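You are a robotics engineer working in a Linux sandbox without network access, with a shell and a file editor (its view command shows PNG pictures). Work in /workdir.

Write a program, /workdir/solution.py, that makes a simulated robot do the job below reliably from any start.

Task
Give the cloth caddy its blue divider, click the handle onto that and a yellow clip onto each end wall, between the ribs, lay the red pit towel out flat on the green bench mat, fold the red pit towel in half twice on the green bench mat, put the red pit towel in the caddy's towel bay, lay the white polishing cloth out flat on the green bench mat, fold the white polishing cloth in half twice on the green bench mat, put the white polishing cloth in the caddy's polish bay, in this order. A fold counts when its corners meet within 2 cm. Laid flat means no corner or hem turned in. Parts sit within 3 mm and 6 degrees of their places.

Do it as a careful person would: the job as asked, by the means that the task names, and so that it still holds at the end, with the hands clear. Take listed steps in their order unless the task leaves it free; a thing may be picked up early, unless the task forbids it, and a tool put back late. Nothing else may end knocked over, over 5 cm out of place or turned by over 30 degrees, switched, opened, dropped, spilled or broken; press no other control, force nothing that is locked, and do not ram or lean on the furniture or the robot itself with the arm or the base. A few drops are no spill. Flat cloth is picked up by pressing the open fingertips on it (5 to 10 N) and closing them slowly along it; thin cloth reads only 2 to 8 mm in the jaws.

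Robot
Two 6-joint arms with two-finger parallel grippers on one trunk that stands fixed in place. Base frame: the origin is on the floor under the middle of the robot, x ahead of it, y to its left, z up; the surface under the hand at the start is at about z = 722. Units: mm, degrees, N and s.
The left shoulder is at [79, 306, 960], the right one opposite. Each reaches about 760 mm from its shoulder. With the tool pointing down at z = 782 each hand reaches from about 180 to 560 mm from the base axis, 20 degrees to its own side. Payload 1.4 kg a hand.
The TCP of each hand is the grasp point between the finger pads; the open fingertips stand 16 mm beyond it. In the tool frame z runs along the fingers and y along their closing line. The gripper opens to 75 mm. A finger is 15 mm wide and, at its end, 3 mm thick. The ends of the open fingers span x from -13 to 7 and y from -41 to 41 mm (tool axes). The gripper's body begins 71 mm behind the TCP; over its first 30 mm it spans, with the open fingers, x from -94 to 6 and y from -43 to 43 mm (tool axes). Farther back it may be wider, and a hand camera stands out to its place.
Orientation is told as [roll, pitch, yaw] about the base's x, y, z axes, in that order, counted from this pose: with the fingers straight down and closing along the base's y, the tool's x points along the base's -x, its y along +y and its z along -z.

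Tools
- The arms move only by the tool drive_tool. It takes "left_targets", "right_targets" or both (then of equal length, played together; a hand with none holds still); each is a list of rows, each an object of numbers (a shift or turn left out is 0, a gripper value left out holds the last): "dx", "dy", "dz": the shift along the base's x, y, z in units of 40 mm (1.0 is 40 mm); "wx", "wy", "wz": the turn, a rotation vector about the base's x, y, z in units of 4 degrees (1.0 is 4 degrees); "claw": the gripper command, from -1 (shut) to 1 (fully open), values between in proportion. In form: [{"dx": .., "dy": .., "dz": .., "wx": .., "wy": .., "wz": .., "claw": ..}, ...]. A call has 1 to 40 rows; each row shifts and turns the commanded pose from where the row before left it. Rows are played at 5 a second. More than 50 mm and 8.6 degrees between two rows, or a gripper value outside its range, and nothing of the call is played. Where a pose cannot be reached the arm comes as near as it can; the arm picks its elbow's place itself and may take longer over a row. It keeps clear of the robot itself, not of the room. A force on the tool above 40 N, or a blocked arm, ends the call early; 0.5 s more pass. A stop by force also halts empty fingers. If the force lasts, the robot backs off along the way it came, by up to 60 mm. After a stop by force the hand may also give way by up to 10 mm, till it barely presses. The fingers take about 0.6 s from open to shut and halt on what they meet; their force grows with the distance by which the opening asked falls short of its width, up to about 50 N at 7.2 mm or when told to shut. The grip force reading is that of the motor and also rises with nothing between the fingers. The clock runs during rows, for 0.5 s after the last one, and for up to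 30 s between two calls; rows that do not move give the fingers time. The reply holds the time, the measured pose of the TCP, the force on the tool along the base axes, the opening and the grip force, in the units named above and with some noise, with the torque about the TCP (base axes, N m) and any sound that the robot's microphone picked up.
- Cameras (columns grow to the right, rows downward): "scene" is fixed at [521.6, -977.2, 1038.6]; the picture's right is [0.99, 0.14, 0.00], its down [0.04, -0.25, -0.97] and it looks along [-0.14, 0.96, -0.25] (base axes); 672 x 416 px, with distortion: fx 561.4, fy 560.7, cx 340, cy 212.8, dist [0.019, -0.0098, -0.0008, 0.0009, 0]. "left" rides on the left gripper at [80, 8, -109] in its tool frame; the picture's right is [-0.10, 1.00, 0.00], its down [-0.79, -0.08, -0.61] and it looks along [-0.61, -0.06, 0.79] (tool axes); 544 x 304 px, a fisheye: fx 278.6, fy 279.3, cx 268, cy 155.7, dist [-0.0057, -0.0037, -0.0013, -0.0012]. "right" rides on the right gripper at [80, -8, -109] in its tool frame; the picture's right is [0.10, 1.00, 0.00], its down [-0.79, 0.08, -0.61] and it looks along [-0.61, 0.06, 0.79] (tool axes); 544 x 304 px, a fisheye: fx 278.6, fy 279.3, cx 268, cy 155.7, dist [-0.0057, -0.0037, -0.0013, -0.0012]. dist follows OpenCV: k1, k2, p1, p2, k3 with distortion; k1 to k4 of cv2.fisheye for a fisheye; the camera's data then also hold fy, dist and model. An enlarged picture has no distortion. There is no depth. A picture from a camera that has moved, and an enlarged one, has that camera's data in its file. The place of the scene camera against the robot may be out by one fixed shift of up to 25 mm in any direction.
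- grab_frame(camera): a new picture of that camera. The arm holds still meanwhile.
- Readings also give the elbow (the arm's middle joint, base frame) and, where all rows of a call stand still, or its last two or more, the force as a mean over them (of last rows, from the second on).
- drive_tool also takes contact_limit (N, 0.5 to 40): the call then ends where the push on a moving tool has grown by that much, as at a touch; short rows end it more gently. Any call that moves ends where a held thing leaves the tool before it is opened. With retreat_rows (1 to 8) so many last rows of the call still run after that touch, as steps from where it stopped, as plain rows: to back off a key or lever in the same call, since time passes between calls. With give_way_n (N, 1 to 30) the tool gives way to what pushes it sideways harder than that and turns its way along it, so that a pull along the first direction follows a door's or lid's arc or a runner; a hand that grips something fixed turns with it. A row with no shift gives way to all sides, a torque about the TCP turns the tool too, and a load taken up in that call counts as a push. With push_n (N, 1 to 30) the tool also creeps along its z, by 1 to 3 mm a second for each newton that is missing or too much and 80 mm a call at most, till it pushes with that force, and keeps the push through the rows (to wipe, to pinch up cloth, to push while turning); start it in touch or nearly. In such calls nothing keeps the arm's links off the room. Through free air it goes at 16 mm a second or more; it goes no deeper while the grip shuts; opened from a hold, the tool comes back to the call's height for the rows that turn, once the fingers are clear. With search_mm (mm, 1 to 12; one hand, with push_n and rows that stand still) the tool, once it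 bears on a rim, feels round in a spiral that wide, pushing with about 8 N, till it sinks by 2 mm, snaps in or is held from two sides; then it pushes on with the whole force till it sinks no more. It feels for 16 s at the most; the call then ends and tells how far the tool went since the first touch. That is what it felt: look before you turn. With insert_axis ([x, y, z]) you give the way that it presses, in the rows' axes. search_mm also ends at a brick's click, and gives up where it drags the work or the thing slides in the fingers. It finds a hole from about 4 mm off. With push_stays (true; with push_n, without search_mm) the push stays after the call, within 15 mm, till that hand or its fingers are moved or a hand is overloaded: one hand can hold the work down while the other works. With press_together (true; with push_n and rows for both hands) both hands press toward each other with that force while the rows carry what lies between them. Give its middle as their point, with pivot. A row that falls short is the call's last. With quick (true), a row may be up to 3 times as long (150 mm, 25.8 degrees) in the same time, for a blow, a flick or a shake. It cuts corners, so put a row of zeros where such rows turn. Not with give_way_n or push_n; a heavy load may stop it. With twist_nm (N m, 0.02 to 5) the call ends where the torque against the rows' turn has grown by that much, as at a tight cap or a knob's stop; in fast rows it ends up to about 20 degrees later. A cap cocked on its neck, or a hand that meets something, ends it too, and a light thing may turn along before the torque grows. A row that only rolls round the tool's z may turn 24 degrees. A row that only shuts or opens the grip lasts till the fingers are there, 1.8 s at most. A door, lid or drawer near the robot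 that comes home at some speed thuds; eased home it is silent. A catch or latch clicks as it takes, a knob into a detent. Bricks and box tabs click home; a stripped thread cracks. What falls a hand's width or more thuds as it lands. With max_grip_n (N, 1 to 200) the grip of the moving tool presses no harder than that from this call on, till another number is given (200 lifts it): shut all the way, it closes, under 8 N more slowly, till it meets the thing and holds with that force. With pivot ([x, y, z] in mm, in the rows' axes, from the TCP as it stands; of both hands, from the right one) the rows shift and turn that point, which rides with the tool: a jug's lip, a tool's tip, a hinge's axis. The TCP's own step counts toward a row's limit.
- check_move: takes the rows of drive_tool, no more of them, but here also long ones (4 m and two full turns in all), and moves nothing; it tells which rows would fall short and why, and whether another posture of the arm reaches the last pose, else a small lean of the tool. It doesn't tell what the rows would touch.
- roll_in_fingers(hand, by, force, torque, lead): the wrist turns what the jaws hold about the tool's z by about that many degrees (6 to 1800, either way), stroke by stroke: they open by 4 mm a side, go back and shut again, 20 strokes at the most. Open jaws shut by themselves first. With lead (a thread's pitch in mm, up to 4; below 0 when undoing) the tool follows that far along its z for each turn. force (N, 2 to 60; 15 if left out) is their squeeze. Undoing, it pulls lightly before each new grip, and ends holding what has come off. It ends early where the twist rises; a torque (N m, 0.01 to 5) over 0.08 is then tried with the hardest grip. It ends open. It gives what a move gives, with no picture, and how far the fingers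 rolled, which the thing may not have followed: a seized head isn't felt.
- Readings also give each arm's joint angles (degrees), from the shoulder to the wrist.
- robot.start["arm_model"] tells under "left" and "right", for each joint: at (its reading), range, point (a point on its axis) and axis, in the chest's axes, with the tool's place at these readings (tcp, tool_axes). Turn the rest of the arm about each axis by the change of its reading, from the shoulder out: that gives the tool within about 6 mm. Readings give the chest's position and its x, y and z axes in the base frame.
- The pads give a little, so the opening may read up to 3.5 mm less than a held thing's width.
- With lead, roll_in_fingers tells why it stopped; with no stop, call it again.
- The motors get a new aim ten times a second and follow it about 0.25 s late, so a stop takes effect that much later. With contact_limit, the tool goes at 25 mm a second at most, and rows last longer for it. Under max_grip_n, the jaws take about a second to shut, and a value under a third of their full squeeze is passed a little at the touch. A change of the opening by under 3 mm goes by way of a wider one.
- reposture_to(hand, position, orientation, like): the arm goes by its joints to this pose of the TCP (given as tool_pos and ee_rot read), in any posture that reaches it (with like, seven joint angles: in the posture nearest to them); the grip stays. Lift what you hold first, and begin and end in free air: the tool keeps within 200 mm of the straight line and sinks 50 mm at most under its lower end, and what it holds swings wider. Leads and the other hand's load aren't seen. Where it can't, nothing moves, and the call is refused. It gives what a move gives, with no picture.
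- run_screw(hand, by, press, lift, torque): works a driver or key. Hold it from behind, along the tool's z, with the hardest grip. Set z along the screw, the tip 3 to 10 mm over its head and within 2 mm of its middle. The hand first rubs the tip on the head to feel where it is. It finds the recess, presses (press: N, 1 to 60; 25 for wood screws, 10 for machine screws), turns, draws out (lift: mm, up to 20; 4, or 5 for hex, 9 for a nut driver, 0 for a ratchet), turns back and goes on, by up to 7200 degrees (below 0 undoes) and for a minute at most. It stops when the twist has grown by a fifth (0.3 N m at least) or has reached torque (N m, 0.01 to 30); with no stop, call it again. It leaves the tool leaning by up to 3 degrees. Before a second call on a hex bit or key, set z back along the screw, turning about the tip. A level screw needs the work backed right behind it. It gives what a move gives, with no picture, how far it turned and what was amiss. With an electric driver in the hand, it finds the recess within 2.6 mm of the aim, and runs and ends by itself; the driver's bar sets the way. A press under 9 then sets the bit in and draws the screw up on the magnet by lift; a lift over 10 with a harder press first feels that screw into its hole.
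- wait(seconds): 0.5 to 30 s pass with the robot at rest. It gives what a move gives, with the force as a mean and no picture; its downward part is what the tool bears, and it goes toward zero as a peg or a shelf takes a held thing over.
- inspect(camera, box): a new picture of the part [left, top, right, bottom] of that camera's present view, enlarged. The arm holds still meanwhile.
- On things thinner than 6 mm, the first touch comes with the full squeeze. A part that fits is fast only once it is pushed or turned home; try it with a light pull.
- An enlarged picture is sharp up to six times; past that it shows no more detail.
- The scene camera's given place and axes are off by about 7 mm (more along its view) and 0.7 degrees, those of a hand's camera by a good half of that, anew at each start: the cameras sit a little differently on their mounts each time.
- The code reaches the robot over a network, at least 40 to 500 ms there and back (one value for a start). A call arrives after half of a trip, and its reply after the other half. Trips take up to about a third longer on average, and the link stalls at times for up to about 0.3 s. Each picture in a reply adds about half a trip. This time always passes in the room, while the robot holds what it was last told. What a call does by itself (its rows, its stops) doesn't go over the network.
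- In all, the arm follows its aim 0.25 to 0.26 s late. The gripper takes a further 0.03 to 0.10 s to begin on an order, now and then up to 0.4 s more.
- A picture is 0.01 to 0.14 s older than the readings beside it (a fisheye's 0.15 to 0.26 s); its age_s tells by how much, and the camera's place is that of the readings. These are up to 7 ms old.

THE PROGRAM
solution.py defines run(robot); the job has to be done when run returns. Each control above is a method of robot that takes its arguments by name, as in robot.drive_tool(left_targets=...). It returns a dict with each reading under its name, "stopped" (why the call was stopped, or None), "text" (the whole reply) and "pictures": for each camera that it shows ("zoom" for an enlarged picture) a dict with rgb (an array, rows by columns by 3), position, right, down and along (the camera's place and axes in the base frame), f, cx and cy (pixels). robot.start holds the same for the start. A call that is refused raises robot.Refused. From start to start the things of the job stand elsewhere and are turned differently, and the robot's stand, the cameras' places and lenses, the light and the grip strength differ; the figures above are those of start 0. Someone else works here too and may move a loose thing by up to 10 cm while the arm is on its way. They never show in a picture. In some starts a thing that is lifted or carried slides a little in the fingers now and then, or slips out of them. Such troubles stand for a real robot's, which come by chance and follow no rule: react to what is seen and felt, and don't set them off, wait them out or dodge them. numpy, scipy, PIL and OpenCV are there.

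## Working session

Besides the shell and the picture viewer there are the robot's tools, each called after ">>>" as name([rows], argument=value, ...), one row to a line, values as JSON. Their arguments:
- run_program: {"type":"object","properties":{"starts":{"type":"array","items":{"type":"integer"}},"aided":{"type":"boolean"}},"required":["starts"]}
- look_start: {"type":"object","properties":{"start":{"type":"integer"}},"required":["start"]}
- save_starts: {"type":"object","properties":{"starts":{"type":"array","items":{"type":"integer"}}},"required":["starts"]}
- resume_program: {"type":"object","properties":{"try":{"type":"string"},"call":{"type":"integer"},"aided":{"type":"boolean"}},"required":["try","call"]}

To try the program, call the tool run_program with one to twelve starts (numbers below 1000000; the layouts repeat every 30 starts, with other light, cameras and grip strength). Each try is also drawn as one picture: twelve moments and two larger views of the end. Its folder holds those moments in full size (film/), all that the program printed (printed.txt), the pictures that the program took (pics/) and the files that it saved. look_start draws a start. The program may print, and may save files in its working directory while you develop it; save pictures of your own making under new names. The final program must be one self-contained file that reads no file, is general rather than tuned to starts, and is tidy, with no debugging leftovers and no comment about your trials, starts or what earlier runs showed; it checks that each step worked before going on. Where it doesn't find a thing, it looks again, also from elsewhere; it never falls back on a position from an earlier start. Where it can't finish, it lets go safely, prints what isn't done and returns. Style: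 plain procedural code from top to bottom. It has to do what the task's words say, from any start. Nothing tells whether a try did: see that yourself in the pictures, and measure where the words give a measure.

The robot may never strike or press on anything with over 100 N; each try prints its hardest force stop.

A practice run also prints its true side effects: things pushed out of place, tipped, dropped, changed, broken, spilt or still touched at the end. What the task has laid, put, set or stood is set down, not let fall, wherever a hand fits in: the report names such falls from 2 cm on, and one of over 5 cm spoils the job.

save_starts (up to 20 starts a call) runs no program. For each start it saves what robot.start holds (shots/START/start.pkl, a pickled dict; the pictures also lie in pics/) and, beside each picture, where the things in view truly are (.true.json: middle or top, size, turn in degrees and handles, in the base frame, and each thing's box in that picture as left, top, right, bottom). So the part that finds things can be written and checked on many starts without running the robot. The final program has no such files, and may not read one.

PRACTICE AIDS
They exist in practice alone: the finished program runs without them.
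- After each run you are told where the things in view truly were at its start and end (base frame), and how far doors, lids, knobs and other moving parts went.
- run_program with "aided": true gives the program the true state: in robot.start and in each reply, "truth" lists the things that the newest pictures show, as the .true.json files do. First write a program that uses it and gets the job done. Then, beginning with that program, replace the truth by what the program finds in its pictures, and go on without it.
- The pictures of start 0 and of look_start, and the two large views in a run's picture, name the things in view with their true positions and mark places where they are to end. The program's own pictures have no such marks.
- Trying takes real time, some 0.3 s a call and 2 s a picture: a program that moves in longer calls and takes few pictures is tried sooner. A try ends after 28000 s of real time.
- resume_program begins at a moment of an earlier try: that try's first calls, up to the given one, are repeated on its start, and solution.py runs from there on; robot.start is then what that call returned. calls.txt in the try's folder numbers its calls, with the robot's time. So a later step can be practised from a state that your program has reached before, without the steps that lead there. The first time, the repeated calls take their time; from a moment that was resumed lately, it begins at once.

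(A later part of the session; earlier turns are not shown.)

```bash
cd /workdir; ls; cp -r src src_021; wc -l src/*.py; for s in 180 184 186 198 202 204 208; do echo "#### $s"; grep -E "===== fold2|HEMS|STACK|===== stow|EXC|LATE|SETTLE|bay" runs/021_start$s/log.txt | cut -c1-200; done
```

```text
E.pkl
build.sh
cal0.py
cl.sh
coll.pkl
cs.sh
ed.py
edit1.py
edit2.py
h1.py
h2.py
h3.py
h4.py
h5.py
h6.py
lib.py
ls
mk.sh
mock.py
mont.py
obs.pkl
obs2.pkl
obs3.pkl
p1.py
p15.py
p19.py
p2.py
p20.py
p21.py
p3.py
p4.py
p5.py
p6.py
pics
pinches.pkl
runs
s1.py
s2.py
s3.py
s4.py
sc.py
sc2.py
shots
show.py
solution.py
src
src_008
src_009
src_011
src_012
src_015
src_018
src_019
src_020
start0
sysid.pkl
t1.py
t10.py
t11.py
t12.py
t13.py
t14.py
t15.py
t16.py
t17.py
t18.py
t19.py
t2.py
t20.py
t21.py
t22.py
t23.py
t24.py
t25.py
t26.py
t27.py
t28.py
t29.py
t3.py
t30.py
t31.py
t32.py
t33.py
t34.py
t35.py
t36.py
t37.py
t38.py
t39.py
t4.py
t40.py
t41.py
t42.py
t43.py
t44.py
t45.py
t46.py
t47.py
t48.py
t5.py
t50.py
t51.py
t52.py
t53.py
t54.py
t55.py
t56.py
t57.py
t58.py
t59.py
t6.py
t60.py
t61.py
t62.py
t63.py
t64.py
t65.py
t66.py
t67.py
t68.py
t69.py
t7.py
t70.py
t8.py
t9.py
tips.pkl
v
   471 src/a_motion.py
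   410 src/b_vision.py
   464 src/c_parts.py
  1003 src/d_cloth.py
   118 src/dbg.py
    52 src/e10.py
    62 src/e11.py
    65 src/e12.py
    63 src/e13.py
    28 src/e14.py
    92 src/e2.py
    30 src/e3.py
     6 src/e4.py
    27 src/e5.py
    25 src/e6.py
    55 src/e7.py
    63 src/e8.py
    18 src/e9.py
    98 src/p0_base.py
    12 src/y_begin.py
    38 src/z_run.py
  3200 total
#### 180
81 HEMS est [7.2 0.0] [7.7 0.0] true [ 7.9 -2.2] [ 7.0 -0.2]
89 HEMS est [-14.6  -6.0] [ 4.4 -6.6] true [-11.8  -9.1] [ 2.4 -7.2]
89 ===== fold2 204.4 52 {'grasp': 56.0, 'depth': 56.0, 'shift': 1.0, 'comb': 8.0, 'slope': 0.7}
97 STACK fold gap 15 (-3,-2)(6,0)(-8,-4) z [ 3  9 13 24] 0.26
100 STACK seen gap 15 (-3,-2)(6,0)(-8,-4) z [ 3  9 13 24] 0.26 est 13 (-6,-6)(6,-3)(5,-2)(3,0)(7,-5) stroke (2,4)
100 ===== stow 226.4 95 0.45 False
108 STACK stowed gap 42 (10,31)(10,39)(-7,41) z [ 3  3  3 14] 0.24
176 HEMS est [-11.0   0.2] [-12.0   0.2] true [-2.9 -4.1] [ 0.1 -5.0]
183 HEMS est [-2.6 -7.5] [13.4 -8.3] true [-3.2 -8.9] [ 15.7 -13.3]
183 ===== fold2 474.4 52 {'grasp': 56.0, 'depth': 56.0, 'shift': 1.3, 'comb': 8.0, 'slope': 0.7}
196 STACK fold gap 15 (7,-13)(13,-4)(7,-9) z [ 3  8 11 23] 0.26
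199 STACK seen gap 15 (7,-13)(13,-4)(7,-9) z [ 3  8 11 23] 0.26 est 14 (9,-11)(13,-6)(12,-5)(6,0)(11,-14) stroke (-10,4)
199 ===== stow 500.5 65 0.45 False
207 STACK stowed gap 19 (17,-5)(18,6)(10,8) z [ 3  3  7 22] 0.27
272 LATE
#### 184
73 HEMS est [4.9 2.2] [-12.8   1.7] true [3.9 3.2] [-3.2  3.9]
80 HEMS est [-12.2  -3.9] [15.2 -5.8] true [-7.7 -6.2] [13.4 -6.5]
88 HEMS est [ 2.0 -0.3] [-0.0 -0.3] true [-7.4 -7.6] [  1.5 -10.1]
88 ===== fold2 211.2 46 {'grasp': 56.0, 'depth': 56.0, 'shift': 1.0, 'comb': 8.0, 'slope': 0.45}
99 STACK fold gap 40 (8,-2)(39,-7)(34,-7) z [ 3  9  3 14] 0.29
102 STACK seen gap 40 (8,-2)(39,-7)(34,-7) z [ 3  9  3 13] 0.29 est 28 (32,-5)(36,-9)(32,-7)(11,-1)(9,-1) stroke (-24,6)
102 ===== stow 234.3 65 0.45 False
110 STACK stowed gap 58 (24,-9)(56,-15)(53,-13) z [3 4 3 9] 0.29
168 HEMS est [14.6  2.7] [3.2 2.3] true [14.8  8.3] [-0.2  9.0]
176 HEMS est [5.3 0.2] [3.4 0.3] true [3.3 5.9] [0.2 4.0]
184 HEMS est [-13.1  -1.7] [ 2.2 -2.2] true [-8.3 -2.2] [0.2 2.0]
184 ===== fold2 456.0 58 {'grasp': 56.0, 'depth': 56.0, 'shift': 1.3, 'comb': 8.0, 'slope': 0.45}
197 STACK fold gap 25 (-2,0)(-2,-2)(-25,2) z [ 3  9 17 23] 0.27
200 STACK seen gap 25 (-2,0)(-2,-2)(-25,2) z [ 3  9 17 23] 0.27 est 24 (-25,4)(-3,-1)(-4,0)(0,4)(-1,1) stroke (15,-2)
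208 STACK seen gap 21 (13,-5)(13,-7)(-7,-2) z [ 3  7 17 24] 0.27 est 19 (-5,-2)(13,-9)(9,-5)(0,4)(-1,1) stroke (-5,8)
216 STACK seen gap 23 (9,-2)(8,-3)(-13,6) z [ 3  8 16 23] 0.27 est 23 (-12,4)(8,-4)(-14,6)(-1,3)(-2,1) stroke (0,2)
216 ===== stow 509.8 35 0.7 False
224 STACK stowed gap 24 (7,-1)(9,-2)(-13,8) z [ 3  6 20 25] 0.26
273 HEMS est [-4.0 -1.7] [ 7.3 -2.0] true [-5.0 -4.0] [ 7.0 -4.0]
273 ===== fold2 685.4 58 {'grasp': 56.0, 'depth': 56.0, 'shift': 1.3, 'comb': 8.0, 'slope': 0.45}
286 STACK fold gap 17 (1,-5)(12,-3)(-5,-1) z [ 3  9 15 21] 0.27
289 STACK seen gap 17 (1,-5)(12,-3)(-5,-1) z [ 3  9 15 21] 0.27 est 17 (-3,0)(13,-7)(12,-4)(2,3)(1,-4) stroke (-4,2)
297 STACK seen gap 17 (1,-5)(11,-2)(-6,0) z [ 3  9 15 21] 0.26 est 16 (-5,1)(11,-4)(10,-2)(2,3)(1,-4) stroke (-2,1)
297 ===== stow 726.4 65 0.7 True
303 STACK stowed gap 26 (13,6)(23,13)(7,16) z [ 5  5  9 18] 0.27
305 bay 0.66392285 0
305 SETTLE True
305 STACK settled gap 26 (13,6)(23,13)(7,16) z [ 5  5  9 18] 0.27
#### 186
61 HEMS est [-5.5  1.8] [-16.7   1.9] true [-1.1  1.9] [-4.1  1.8]
69 HEMS est [-11.0  -4.1] [20.1 -6.6] true [-3.1 -0.8] [ 20.0 -13.6]
78 HEMS est [-9.5 -2.7] [ 9.1 -3.2] true [-3.1 -3.9] [  6.7 -13.2]
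78 ===== fold2 162.1 46 {'grasp': 56.0, 'depth': 56.0, 'shift': 1.0, 'comb': 8.0, 'slope': 0.7}
85 STACK fold gap 20 (4,-6)(14,-6)(-6,-2) z [ 3  9 12 24] 0.27
88 STACK seen gap 20 (4,-6)(14,-6)(-6,-2) z [ 3  9 12 24] 0.27 est 18 (-4,-2)(14,-9)(13,-7)(10,1)(10,-8) stroke (5,2)
96 STACK seen gap 18 (6,-6)(17,-7)(0,-1) z [ 3  9 11 24] 0.27 est 19 (1,-2)(18,-9)(0,-1)(10,1)(10,-8) stroke (0,2)
96 ===== stow 196.3 65 0.45 False
104 STACK stowed gap 22 (9,-1)(16,3)(-4,11) z [ 3  8 11 23] 0.27
158 HEMS est [-7.0  1.7] [-17.8   1.8] true [-0.1  2.0] [-7.1  2.6]
165 HEMS est [-7.2 -2.8] [11.9 -3.6] true [-3.0  0.1] [12.5 -9.6]
165 ===== fold2 392.2 58 {'grasp': 56.0, 'depth': 56.0, 'shift': 1.3, 'comb': 8.0, 'slope': 0.7}
172 STACK fold gap 17 (2,-9)(1,-4)(-13,-2) z [ 3  8 18 25] 0.26
175 STACK seen gap 17 (2,-9)(1,-4)(-13,-2) z [ 3  8 18 25] 0.26 est 21 (-12,1)(1,-6)(-5,-1)(6,1)(6,-11) stroke (9,-6)
183 STACK seen gap 16 (9,-13)(10,-10)(-4,-7) z [ 3  6 19 26] 0.27 est 18 (-2,-6)(10,-12)(-4,-1)(6,2)(6,-10) stroke (3,5)
191 STACK seen gap 15 (12,-8)(12,-5)(-1,-1) z [ 3  4 21 26] 0.27 est 14 (-1,0)(12,-6)(12,-5)(6,2)(6,-10) stroke (0,-1)
191 ===== stow 441.2 35 0.7 False
199 STACK stowed gap 7 (1,-7)(6,-2)(-1,-2) z [ 3  8 31 39] 0.25
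249 HEMS est [8.7 0.3] [14.5  0.2] true [ 7.0 -0.8] [15.0  0.5]
257 HEMS est [ 2.5 -1.2] [ 9.6 -1.4] true [-6.0 -6.0] [ 7.0 -5.0]
265 HEMS est [-25.1  -9.1] [-2.1 -9.3] true [-24.8 -13.7] [  1.2 -14.1]
272 HEMS est [-14.9  -2.3] [-8.6 -2.4] true [-14.7 -10.4] [ 2.2 -8.9]
272 ===== fold2 667.3 58 {'grasp': 56.0, 'depth': 56.0, 'shift': 1.3, 'comb': 8.0, 'slope': 0.7}
278 STACK fold gap 21 (1,-3)(-4,-1)(-18,-11) z [ 3 12 17 22] 0.27
281 STACK seen gap 21 (1,-3)(-4,-1)(-18,-11) z [ 3 12 17 22] 0.27 est 16 (-5,-11)(-1,-4)(-2,-2)(8,-7)(7,1) stroke (3,8)
290 STACK seen gap 17 (1,-2)(-4,3)(-16,-3) z [ 3 12 14 22] 0.28 est 24 (-16,-3)(-1,-4)(-5,3)(8,-7)(7,1) stroke (15,0)
297 STACK seen gap 16 (15,-5)(14,-1)(1,-6) z [ 3 11 16 22] 0.28 est 13 (1,-5)(14,-3)(13,-2)(8,-7)(7,1) stroke (0,1)
297 ===== stow 714.8 35 0.7 True
303 STACK stowed gap 20 (20,-2)(12,5)(1,2) z [ 5  7 13 23] 0.26
305 bay 0.6666599 0
305 SETTLE True
305 STACK settled gap 20 (20,-2)(12,5)(1,2) z [ 5  7 13 23] 0.26
#### 198
204 EXC Traceback (most recent call last):
#### 202
123 HEMS est [-16.1  -3.8] [12.8 -5.3] true [-17.2  -5.4] [15.8 -6.5]
131 HEMS est [-7.6 -2.1] [ 8.5 -2.8] true [-13.8  -6.4] [ 7.2 -6.8]
131 ===== fold2 296.8 46 {'grasp': 56.0, 'depth': 56.0, 'shift': 1.0, 'comb': 8.0, 'slope': 0.45}
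144 STACK fold gap 26 (4,-7)(22,2)(9,-21) z [ 4  9 10 45] 0.27
147 STACK seen gap 26 (4,-7)(22,2)(9,-21) z [ 4  9 11 44] 0.27 est 44 (-22,-7)(22,-1)(18,2)(5,3)(5,-5) stroke (5,3)
155 STACK seen gap 23 (5,-7)(22,1)(22,-7) z [ 4  8  5 16] 0.27 est 16 (21,-3)(21,-1)(20,0)(5,3)(5,-6) stroke (-16,1)
155 ===== stow 336.7 65 0.45 False
163 STACK stowed gap 30 (13,-7)(30,1)(28,0) z [ 3  5  3 13] 0.27
281 LATE
#### 204
94 HEMS est [-17.5   0.4] [-18.7   0.4] true [-7.0 -1.2] [-3.9 -2.1]
102 HEMS est [-9.6 -8.2] [12.9 -9.3] true [-2.1 -9.0] [ 12.9 -10.1]
102 ===== fold2 258.9 58 {'grasp': 56.0, 'depth': 56.0, 'shift': 1.3, 'comb': 8.0, 'slope': 0.7}
109 STACK fold gap 13 (4,-10)(1,1)(-7,-3) z [ 3  9 15 22] 0.26
112 STACK seen gap 13 (4,-10)(1,1)(-7,-3) z [ 3  9 15 22] 0.26 est 17 (-5,2)(2,-2)(0,0)(1,2)(7,-11) stroke (0,-6)
120 STACK seen gap 11 (4,-10)(4,-8)(-4,-10) z [ 4  9 16 23] 0.26 est 15 (-3,-8)(4,-10)(-4,0)(1,2)(7,-11) stroke (-2,3)
120 ===== stow 296.8 95 0.45 False
128 STACK stowed gap 47 (15,20)(2,46)(-9,46) z [2 3 3 9] 0.25
176 HEMS est [-8.5  0.8] [-13.8   0.8] true [-3.9 -1.2] [-0.9 -1.1]
183 HEMS est [-6.9 -5.7] [ 7.6 -6.2] true [-2.9 -9.0] [ 9.1 -8.9]
183 ===== fold2 508.3 52 {'grasp': 56.0, 'depth': 56.0, 'shift': 1.3, 'comb': 8.0, 'slope': 0.7}
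190 STACK fold gap 19 (8,-9)(0,8)(-6,3) z [ 4  7 15 21] 0.26
193 STACK seen gap 19 (8,-9)(0,8)(-6,3) z [ 4  7 15 21] 0.26 est 19 (-5,4)(7,-11)(-1,7)(4,2)(7,-6) stroke (2,-6)
202 STACK seen gap 17 (10,-10)(2,5)(-3,0) z [ 4  7 16 22] 0.26 est 17 (-2,-1)(9,-12)(0,4)(4,2)(7,-6) stroke (-2,-1)
202 ===== stow 547.8 65 0.45 False
210 STACK stowed gap 24 (13,-9)(3,9)(-3,9) z [ 3  4 14 21] 0.26
270 HEMS est [13.8 -0.0] [10.0 -0.1] true [13.9  6.3] [8.9 6.2]
278 HEMS est [ 3.4 -0.5] [ 7.8 -0.6] true [3.2 2.8] [ 3.9 -1.2]
286 HEMS est [ 2.2 -1.9] [-0.0 -1.9] true [-17.0  -8.2] [-0.0 -9.1]
286 ===== fold2 761.7 52 {'grasp': 56.0, 'depth': 56.0, 'shift': 1.3, 'comb': 8.0, 'slope': 0.45}
295 STACK fold gap 15 (7,-2)(14,-5)(5,-11) z [ 3  9 13 23] 0.26
298 STACK seen gap 15 (7,-2)(14,-5)(5,-11) z [ 3  9 13 23] 0.26 est 8 (7,-9)(15,-8)(13,-5)(10,-2)(9,-2) stroke (-2,7)
298 ===== stow 787.5 35 0.45 True
304 STACK stowed gap 18 (8,7)(16,9)(12,9) z [ 5  8 11 22] 0.25
306 bay 0.62012124 0
306 SETTLE True
306 STACK settled gap 18 (8,7)(16,9)(12,9) z [ 5  8 11 22] 0.25
#### 208
88 HEMS est [-8.9  1.5] [-18.7   1.5] true [-4.0  0.9] [-3.1  1.9]
95 HEMS est [-6.6 -2.8] [13.2 -3.9] true [-6.1 -1.7] [ 15.5 -10.8]
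95 ===== fold2 238.0 58 {'grasp': 56.0, 'depth': 56.0, 'shift': 1.3, 'comb': 8.0, 'slope': 0.7}
102 STACK fold gap 14 (4,-12)(10,-9)(-4,-6) z [ 3  9 14 21] 0.27
105 STACK seen gap 14 (4,-12)(10,-9)(-4,-6) z [ 3  9 14 21] 0.27 est 17 (-2,-7)(11,-11)(-4,-3)(7,1)(8,-12) stroke (3,3)
113 STACK seen gap 17 (8,-8)(17,-4)(2,2) z [ 3  8 12 22] 0.26 est 17 (5,-1)(17,-8)(2,1)(7,1)(8,-12) stroke (-3,-1)
113 ===== stow 286.6 95 0.7 False
121 STACK stowed gap 73 (22,17)(32,49)(29,67) z [3 2 3 3] 0.22
185 HEMS est [20.2  0.1] [14.2  0.0] true [21.0  3.3] [12.0  4.1]
193 HEMS est [18.9  1.3] [9.3 1.1] true [17.1  2.4] [ 5.0 -0.2]
201 HEMS est [15.0  2.0] [2.9 1.7] true [14.1  0.9] [ 0.4 -8.1]
209 HEMS est [11.1  0.8] [4.8 0.9] true [11.2 -0.1] [  1.8 -11.6]
217 HEMS est [ 2.3 -3.3] [-0.0 -3.3] true [-10.0  -9.6] [  3.4 -20.7]
217 ===== fold2 606.2 52 {'grasp': 56.0, 'depth': 56.0, 'shift': 1.0, 'comb': 8.0, 'slope': 0.45}
230 STACK fold gap 211 (5,-2)(-108,10)(-195,64) z [3 9 9 3] 0.34
281 HEMS est [6.7 0.1] [7.2 0.1] true [ 6.0 -1.0] [ 7.0 -1.0]
289 HEMS est [-18.3  -5.7] [ 4.1 -6.4] true [-12.7  -9.2] [ 4.5 -7.3]
296 HEMS est [ 2.7 -0.8] [ 4.3 -0.8] true [ 1.0 -5.0] [ 4.0 -6.0]
296 ===== fold2 847.2 58 {'grasp': 56.0, 'depth': 56.0, 'shift': 1.3, 'comb': 8.0, 'slope': 0.7}
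303 STACK fold gap 27 (4,-4)(-6,-2)(-23,-1) z [ 3 10 18 29] 0.28
306 STACK seen gap 27 (4,-4)(-6,-2)(-23,-1) z [ 3 10 18 29] 0.28 est 10 (-5,0)(4,-6)(-3,-3)(5,3)(3,-2) stroke (0,0)
306 ===== stow 870.0 95 0.7 True
312 STACK stowed gap 64 (0,9)(-16,31)(-9,63) z [ 5  5  5 25] 0.23
314 bay 0.55322444 0
314 SETTLE True
314 STACK settled gap 64 (0,9)(-16,31)(-9,63) z [ 5  5  5 26] 0.23
```

```bash
cd /workdir; for s in 181 187 191 205 209; do echo "#### $s"; grep -E "===== fold2|HEMS|STACK|===== stow|EXC|LATE|SETTLE|bay" runs/021_start$s/log.txt | cut -c1-200; done; echo; tail -30 runs/021_start198/log.txt | cut -c1-220; cat src/e14.py
```

```text
#### 181
110 HEMS est [-1.9 -8.9] [ 17.4 -10.1] true [ -1.0 -15.0] [ 19.4 -10.3]
118 HEMS est [ 7.6 -1.3] [-7.1 -1.8] true [  2.3 -11.9] [ 3.1 -2.9]
118 ===== fold2 295.8 31.8 {'grasp': 70.0, 'depth': 42.0, 'shift': 1.0, 'comb': 3.0, 'slope': 0.45}
125 STACK fold gap 116 (4,-5)(-27,-9)(-111,9) z [ 1 11 25 12] 0.3
130 STACK seen gap 98 (12,-8)(7,-9)(-86,0) z [ 1  8 10 12] 0.28 est 16 (12,-8)(13,-10)(11,-8)(3,-6)(2,2) stroke (-10,7)
138 STACK seen gap 99 (11,-8)(4,-8)(-88,-5) z [ 1  8 13 15] 0.28 est 16 (5,-8)(12,-11)(10,-8)(2,-6)(1,1) stroke (-7,7)
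138 ===== stow 352.1 55 0.7 False
146 STACK stowed gap 89 (7,-8)(-1,-4)(-81,3) z [ 1  9 13 19] 0.23
235 HEMS est [9.8 0.1] [8.7 0.1] true [-1.4 -5.9] [-1.8  3.1]
243 HEMS est [-12.0  -8.9] [ 8.5 -9.6] true [-13.3 -10.5] [-11.7   3.4]
251 HEMS est [-0.2  4.9] [9.7 4.6] true [3.9 4.1] [-25.2  11.6]
251 ===== fold2 672.2 31.8 {'grasp': 56.0, 'depth': 42.0, 'shift': 1.0, 'comb': 3.0, 'slope': 0.45}
257 STACK fold gap 41 (-13,28)(-9,25)(-29,29) z [ 1  4 11  9] 0.26
262 STACK seen gap 31 (-13,28)(-1,24)(-7,29) z [1 2 9 7] 0.25 est 12 (-6,28)(0,21)(-7,27)(-2,26)(-9,16) stroke (-5,-6)
262 ===== stow 703.1 55 0.7 True
268 STACK stowed gap 38 (-2,17)(0,33)(-9,37) z [ 7  3 13  9] 0.25
270 bay 0.574203 0
270 SETTLE True
270 STACK settled gap 38 (-2,17)(0,33)(-9,37) z [ 7  3 13  9] 0.25
#### 187
95 HEMS est [-0.3 -2.6] [24.6 -5.2] true [ -4.6 -11.2] [29.3 -7.8]
103 HEMS est [-0.0  0.9] [-5.7  0.9] true [-3.9 -8.6] [ 6.5 -3.2]
103 ===== fold2 262.1 43.0 {'grasp': 70.0, 'depth': 56.0, 'shift': 1.0, 'comb': 3.0, 'slope': 0.45}
109 STACK fold gap 24 (-1,-6)(22,-10)(10,-17) z [ 1  3  1 12] 0.26
114 STACK seen gap 46 (8,-6)(33,-5)(44,-14) z [ 1  1  1 11] 0.27 est 47 (32,-3)(45,-14)(31,-4)(5,-2)(0,3) stroke (-36,9)
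121 STACK seen gap 9 (4,-4)(4,1)(9,-2) z [ 1  2  1 17] 0.26 est 11 (10,0)(11,-2)(9,-1)(5,-2)(0,3) stroke (-8,1)
121 ===== stow 313.9 32 0.45 False
129 STACK stowed gap 24 (3,-4)(-1,4)(17,-12) z [1 2 2 7] 0.24
256 HEMS est [-4.4  0.2] [-5.4  0.2] true [ 1.1 -3.0] [-0.9 -3.0]
256 ===== fold2 730.3 43.0 {'grasp': 70.0, 'depth': 56.0, 'shift': 1.0, 'comb': 8.0, 'slope': 0.45}
262 STACK fold gap 34 (-2,2)(-27,-20)(-31,-6) z [ 2  3 38 37] 0.24
267 STACK seen gap 25 (1,-1)(5,-25)(6,-13) z [ 1  2 37 10] 0.26 est 25 (-16,2)(6,-10)(-1,0)(4,-2)(0,4) stroke (13,-1)
275 STACK seen gap 50 (1,0)(34,-36)(19,-13) z [1 3 6 1] 0.28 est 49 (-2,-5)(33,-34)(-1,0)(4,-2)(0,4) stroke (-13,20)
283 STACK seen gap 40 (-4,4)(25,-24)(3,6) z [2 1 6 1] 0.27 est 37 (3,11)(21,-19)(-3,11)(3,-2)(0,4) stroke (-10,5)
290 STACK seen gap 41 (-4,5)(23,-19)(-4,12) z [2 2 1 1] 0.27 est 39 (-3,14)(18,-15)(-7,15)(4,-1)(0,5) stroke (-6,2)
290 ===== stow 807.5 32 0.7 True
296 STACK stowed gap 50 (0,6)(-7,-29)(12,17) z [ 3  5  3 12] 0.24
298 bay 0.5712873 0
298 SETTLE True
298 STACK settled gap 50 (0,6)(-7,-29)(12,17) z [ 3  5  3 12] 0.24
#### 191
82 HEMS est [-7.6 -6.8] [21.2 -9.2] true [-5.4 -8.7] [ 23.5 -10.2]
89 HEMS est [10.8  2.4] [-1.6  1.9] true [6.0 0.5] [0.9 1.1]
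99 HEMS est [-7.0 -1.1] [-0.0 -1.1] true [-6.8 -5.2] [-0.0  1.0]
99 ===== fold2 240.1 31.8 {'grasp': 56.0, 'depth': 42.0, 'shift': 1.0, 'comb': 8.0, 'slope': 0.45}
106 STACK fold gap 18 (-7,2)(8,4)(-9,11) z [1 2 9 6] 0.27
111 STACK seen gap 18 (-7,2)(8,4)(-9,11) z [1 2 8 6] 0.27 est 21 (-9,12)(7,3)(-12,12)(0,3)(-2,3) stroke (0,-5)
119 STACK seen gap 15 (-7,2)(8,5)(-7,6) z [1 2 6 8] 0.26 est 13 (-6,8)(7,3)(6,4)(0,3)(-2,3) stroke (-1,-3)
119 ===== stow 287.8 55 0.45 False
127 STACK stowed gap 27 (2,2)(17,-6)(1,16) z [ 1  2  1 12] 0.25
205 HEMS est [-4.1 -3.0] [ 9.1 -3.4] true [-6.3 -5.7] [11.0 -0.5]
213 HEMS est [-2.1 -0.3] [-0.4 -0.3] true [-6.0 -6.0] [1.0 3.0]
213 ===== fold2 564.9 43.0 {'grasp': 56.0, 'depth': 56.0, 'shift': 1.0, 'comb': 8.0, 'slope': 0.45}
220 STACK fold gap 22 (-4,0)(-2,0)(-22,-2) z [ 4  5 19 29] 0.26
225 STACK seen gap 13 (-3,1)(7,9)(2,5) z [ 4  5 11 12] 0.26 est 11 (1,9)(8,8)(6,9)(-1,3)(-3,3) stroke (-6,-6)
225 ===== stow 596.8 32 0.7 False
233 STACK stowed gap 18 (0,2)(16,7)(18,-1) z [ 1  7  5 29] 0.25
297 HEMS est [0.0 0.6] [-2.0  0.6] true [ 0.2 -4.0] [-0.9 -2.0]
297 ===== fold2 826.3 31.8 {'grasp': 56.0, 'depth': 42.0, 'shift': 1.0, 'comb': 8.0, 'slope': 0.45}
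304 STACK fold gap 20 (-9,5)(5,3)(-14,10) z [ 1  3 22 13] 0.25
309 STACK seen gap 27 (-9,5)(12,4)(-12,17) z [1 3 1 8] 0.27 est 27 (-12,15)(11,2)(-13,16)(4,2)(0,4) stroke (3,-6)
317 STACK seen gap 24 (-9,5)(15,1)(-7,8) z [ 1  4  2 13] 0.26 est 19 (-3,8)(14,-1)(10,2)(4,2)(0,4) stroke (-3,-1)
317 ===== stow 873.9 32 0.7 True
323 STACK stowed gap 36 (0,22)(16,11)(4,36) z [ 3  8  5 23] 0.23
325 bay 0.55433935 0
325 SETTLE True
325 STACK settled gap 36 (0,22)(16,11)(4,36) z [ 3  8  5 23] 0.23
#### 205
87 HEMS est [-1.4 -3.3] [20.3 -4.9] true [-3.4 -7.8] [21.6 -8.1]
95 HEMS est [-8.5 -1.4] [ 0.0 -1.4] true [-7.0 -3.1] [-1.0 -3.0]
95 ===== fold2 229.1 31.8 {'grasp': 70.0, 'depth': 42.0, 'shift': 1.0, 'comb': 3.0, 'slope': 0.45}
103 STACK fold gap 45 (-4,1)(32,-26)(8,-8) z [ 3  4  1 15] 0.27
171 HEMS est [-10.9  -9.5] [ 18.2 -12.3] true [-10.2 -10.8] [ 17.7 -14.3]
179 HEMS est [11.6  1.4] [4.9 1.2] true [ 7.2 -1.2] [ 3.1 -0.6]
187 HEMS est [-0.0 -0.9] [ 5.7 -1.0] true [-3.7 -4.3] [ 4.1 -0.7]
187 ===== fold2 457.7 43.0 {'grasp': 56.0, 'depth': 56.0, 'shift': 1.0, 'comb': 3.0, 'slope': 0.45}
196 STACK fold gap 20 (-1,-2)(19,2)(6,-3) z [ 1  3  4 13] 0.27
201 STACK seen gap 20 (0,-2)(20,2)(9,-1) z [ 1  3  3 11] 0.27 est 21 (11,0)(21,-1)(19,0)(1,-1)(-1,-6) stroke (-16,-3)
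209 STACK seen gap 16 (-8,0)(8,0)(-6,-3) z [ 1  2  6 13] 0.26 est 12 (-3,-1)(9,-2)(7,-1)(1,-1)(0,-6) stroke (-2,-2)
209 ===== stow 506.9 55 0.45 False
217 STACK stowed gap 25 (8,14)(20,15)(10,19) z [ 1 11 13 25] 0.25
333 LATE
#### 209
83 HEMS est [-12.4 -10.3] [ 19.8 -13.2] true [-11.7 -13.4] [ 22.2 -16.2]
92 HEMS est [14.1  0.2] [ 2.4 -0.3] true [12.9  1.4] [0.9 1.1]
102 HEMS est [-0.0 -1.0] [-0.0 -1.0] true [-1.9 -1.1] [0.9 1.1]
102 ===== fold2 258.5 43.0 {'grasp': 70.0, 'depth': 56.0, 'shift': 1.0, 'comb': 3.0, 'slope': 0.45}
111 STACK fold gap 18 (-2,-1)(-3,-1)(-18,2) z [1 3 9 7] 0.27
116 STACK seen gap 28 (1,0)(28,-4)(20,0) z [1 4 1 4] 0.28 est 30 (20,1)(27,-7)(18,-1)(-1,1)(-3,1) stroke (-25,4)
123 STACK seen gap 19 (0,0)(16,0)(-3,0) z [1 3 6 6] 0.27 est 21 (-5,1)(17,-3)(15,-1)(0,1)(-2,1) stroke (-7,2)
133 STACK seen gap 25 (0,0)(15,0)(-10,4) z [1 3 6 5] 0.28 est 27 (-11,3)(16,-5)(14,-1)(0,1)(-2,1) stroke (-4,2)
141 STACK seen gap 32 (0,0)(14,0)(-16,10) z [1 2 7 3] 0.28 est 33 (-15,10)(15,-4)(13,-1)(0,1)(-2,1) stroke (-1,-2)
141 ===== stow 349.4 55 0.45 False
149 STACK stowed gap 31 (1,4)(20,-2)(-3,19) z [1 2 4 4] 0.27
204 HEMS est [6.6 2.0] [-6.1  1.6] true [ 2.2 -3.9] [0.0 0.0]
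204 ===== fold2 535.2 31.8 {'grasp': 70.0, 'depth': 42.0, 'shift': 1.0, 'comb': 8.0, 'slope': 0.45}
213 STACK fold gap 25 (-7,1)(12,-15)(0,-5) z [ 1  3 12 14] 0.27
218 STACK seen gap 25 (-7,1)(12,-15)(1,-5) z [ 1  3 11  9] 0.27 est 27 (2,-6)(14,-18)(-4,-1)(0,-4)(-5,2) stroke (-10,11)
225 STACK seen gap 33 (-8,1)(10,-14)(-15,8) z [ 1  3 13  6] 0.28 est 36 (-14,8)(12,-15)(-16,7)(0,-4)(-5,2) stroke (-2,3)
225 ===== stow 590.9 55 0.45 False
233 STACK stowed gap 37 (1,9)(16,-7)(-2,25) z [ 4  6 22  9] 0.27
292 LATE

191 spread 234.51 50.03 away False 95
192 placed [([-44, 124, 19], 5.1), ([-45, -112, 28], 6.6)] own [[-42, 135, 24], [-48, -118, 30], [92, -110, 19], [135, 127, 3]]
195 locate {'mat': 1.0} [ 0.0  0.0 -0.0  0.0 -0.0 -0.0]
195 SHAPE 0.74 True stray 21.31 [192.4 262.0 202.1 243.4]
195   true open 0.74 top 752.0 own [[-56, 138, 16], [-74, -116, 5], [93, -109, 19], [135, 127, 3]] d [254, 167, 239, 191, 288, 320]
195 --- op 15 507.2
195 tips [(3, 0.8), (1, 0.4), (2, 0.7), (0, 0.3), (-1, 0.3)]
195 pair 0.63 4.02 3 2
197 shut left open 4.7 tilt 22 dir 0 off [10.9 -8.5 10.6] Fz 5.3 31.6
197 shut right open 13.1 tilt 0 dir -9 off [26.4  1.3  9.6] Fz 2.2 19.1
198 lifted [4.6, 11.3] [[-65, 140, 3], [-73, -116, 3], [88, -112, 22], [113, 126, 3]]
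200 spread 223.29 49.49 away False 82
201 placed [([-45, 114, 20], 4.6), ([-45, -104, 26], 5.7)] own [[153, 112, 3], [124, -146, 9], [-36, -119, 16], [-26, 132, 8]]
204 locate {'mat': 0.97} [-0.1  0.0 -0.0  0.0 -0.0 -0.0]
204 SHAPE 0.8 True stray 7.23 [225.7 254.9 195.2 256.8]
204   true open 0.81 top 750.0 own [[153, 112, 3], [124, -146, 9], [-41, -115, 20], [-38, 134, 11]] d [259, 167, 249, 192, 298, 323]
204 EXC Traceback (most recent call last):
  File "solution.py", line 2413, in run
    try: main(Spy(robot))
         ~~~~^^^^^^^^^^^^
  File "solution.py", line 2505, in main
    try: do(POLISHER if START%2 else TOWEL)
         ~~^^^^^^^^^^^^^^^^^^^^^^^^^^^^^^^^
  File "solution.py", line 2488, in do
    shape=lay_flat(cloth,shape);log('FLAT');late(2000)
  File "solution.py", line 2097, in lay_flat
    raise RuntimeError(f"the {cloth['name']} would not lie flat")
RuntimeError: the red pit towel would not lie flat

204 END sim 536.9 real 1184.17 cpu 19.44
LIMIT=2250
class Late(Exception): pass
def late(t):
    if time.time()-T0>t or S['reply']['time_s']>t*.5: raise Late()
def draw(n,shape):
    late(1850);log('--- op',n,S['reply']['time_s'])
def do(cloth):
    V.update(draw=draw);S['cloth']=cloth;S['squeeze']=22;shape=see_cloth(cloth,on_mat(70,-250));red=cloth['springy'];w=-frame('mat')[1][:,1];ch=lambda *a:a[RNG.integers(len(a))]
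    for round_ in range(6):
        shape=lay_flat(cloth,shape);log('FLAT');late(2000)
        if red: V.update(shift=ch(1,1.3),slope=ch(.45,.7),grasp=56);cloth['bite']=ch(46,52)+6*(V['shift']>1)
        else: V.update(shift=1,slope=.45,grasp=ch(56,70),depth=ch(56,42),comb=ch(8,3));cloth['bite']=43-.8*(56-V['depth'])
        shape,gap=fold_twice(cloth,shape);log('GAP',float(gap))
        if gap<45 or MOCK:
            late(2120);V.update(shift=1,hold=ch(35,65,95) if red else ch(32,55),slope=ch(.45,.7));real=time.time()-T0>1500 or MOCK and round_
            log('===== stow',S['reply']['time_s'],V['hold'],V['slope'],real)
            if real:
                if not red: cloth['bay']='towel';V['other']=-1
                stow(cloth,shape,w,bay_of(cloth));note_stack(cloth,'stowed');log('SETTLE',settle(cloth));note_stack(cloth,'settled');return
            b=on_mat(np.clip(410-frame('mat')[0][0],-60,25),-40,0);stow(cloth,shape,w,b);shape=see_cloth(cloth,b,4);note_stack(cloth,'stowed');log('VIRTUAL',(shape['middle']-b)[:2],(shape['outline']-b).min(0)[:2],(shape['outline']-b).max(0)[:2])
        late(1800);log('===== unfold',S['reply']['time_s'])
        if shape['open']<.7: drag_out(cloth,shape,on_mat(-120,-160));shape=see_cloth(cloth,work_spot())
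def main(robot):
    begin(robot);survey()
    S['holder']=((on_mat(190,75,30),np.eye(3)),np.array([30.,180,64]))
    S['fitted']=[((np.array([0,0,746.]),yaw(90)),PLATE),((np.array([0,0,777.]),yaw(90)),TAB),((np.array([0,0,788.]),yaw(90)),SIZE['handle'])]
    try: do(POLISHER if START%2 else TOWEL)
    except Late: log('LATE')
```

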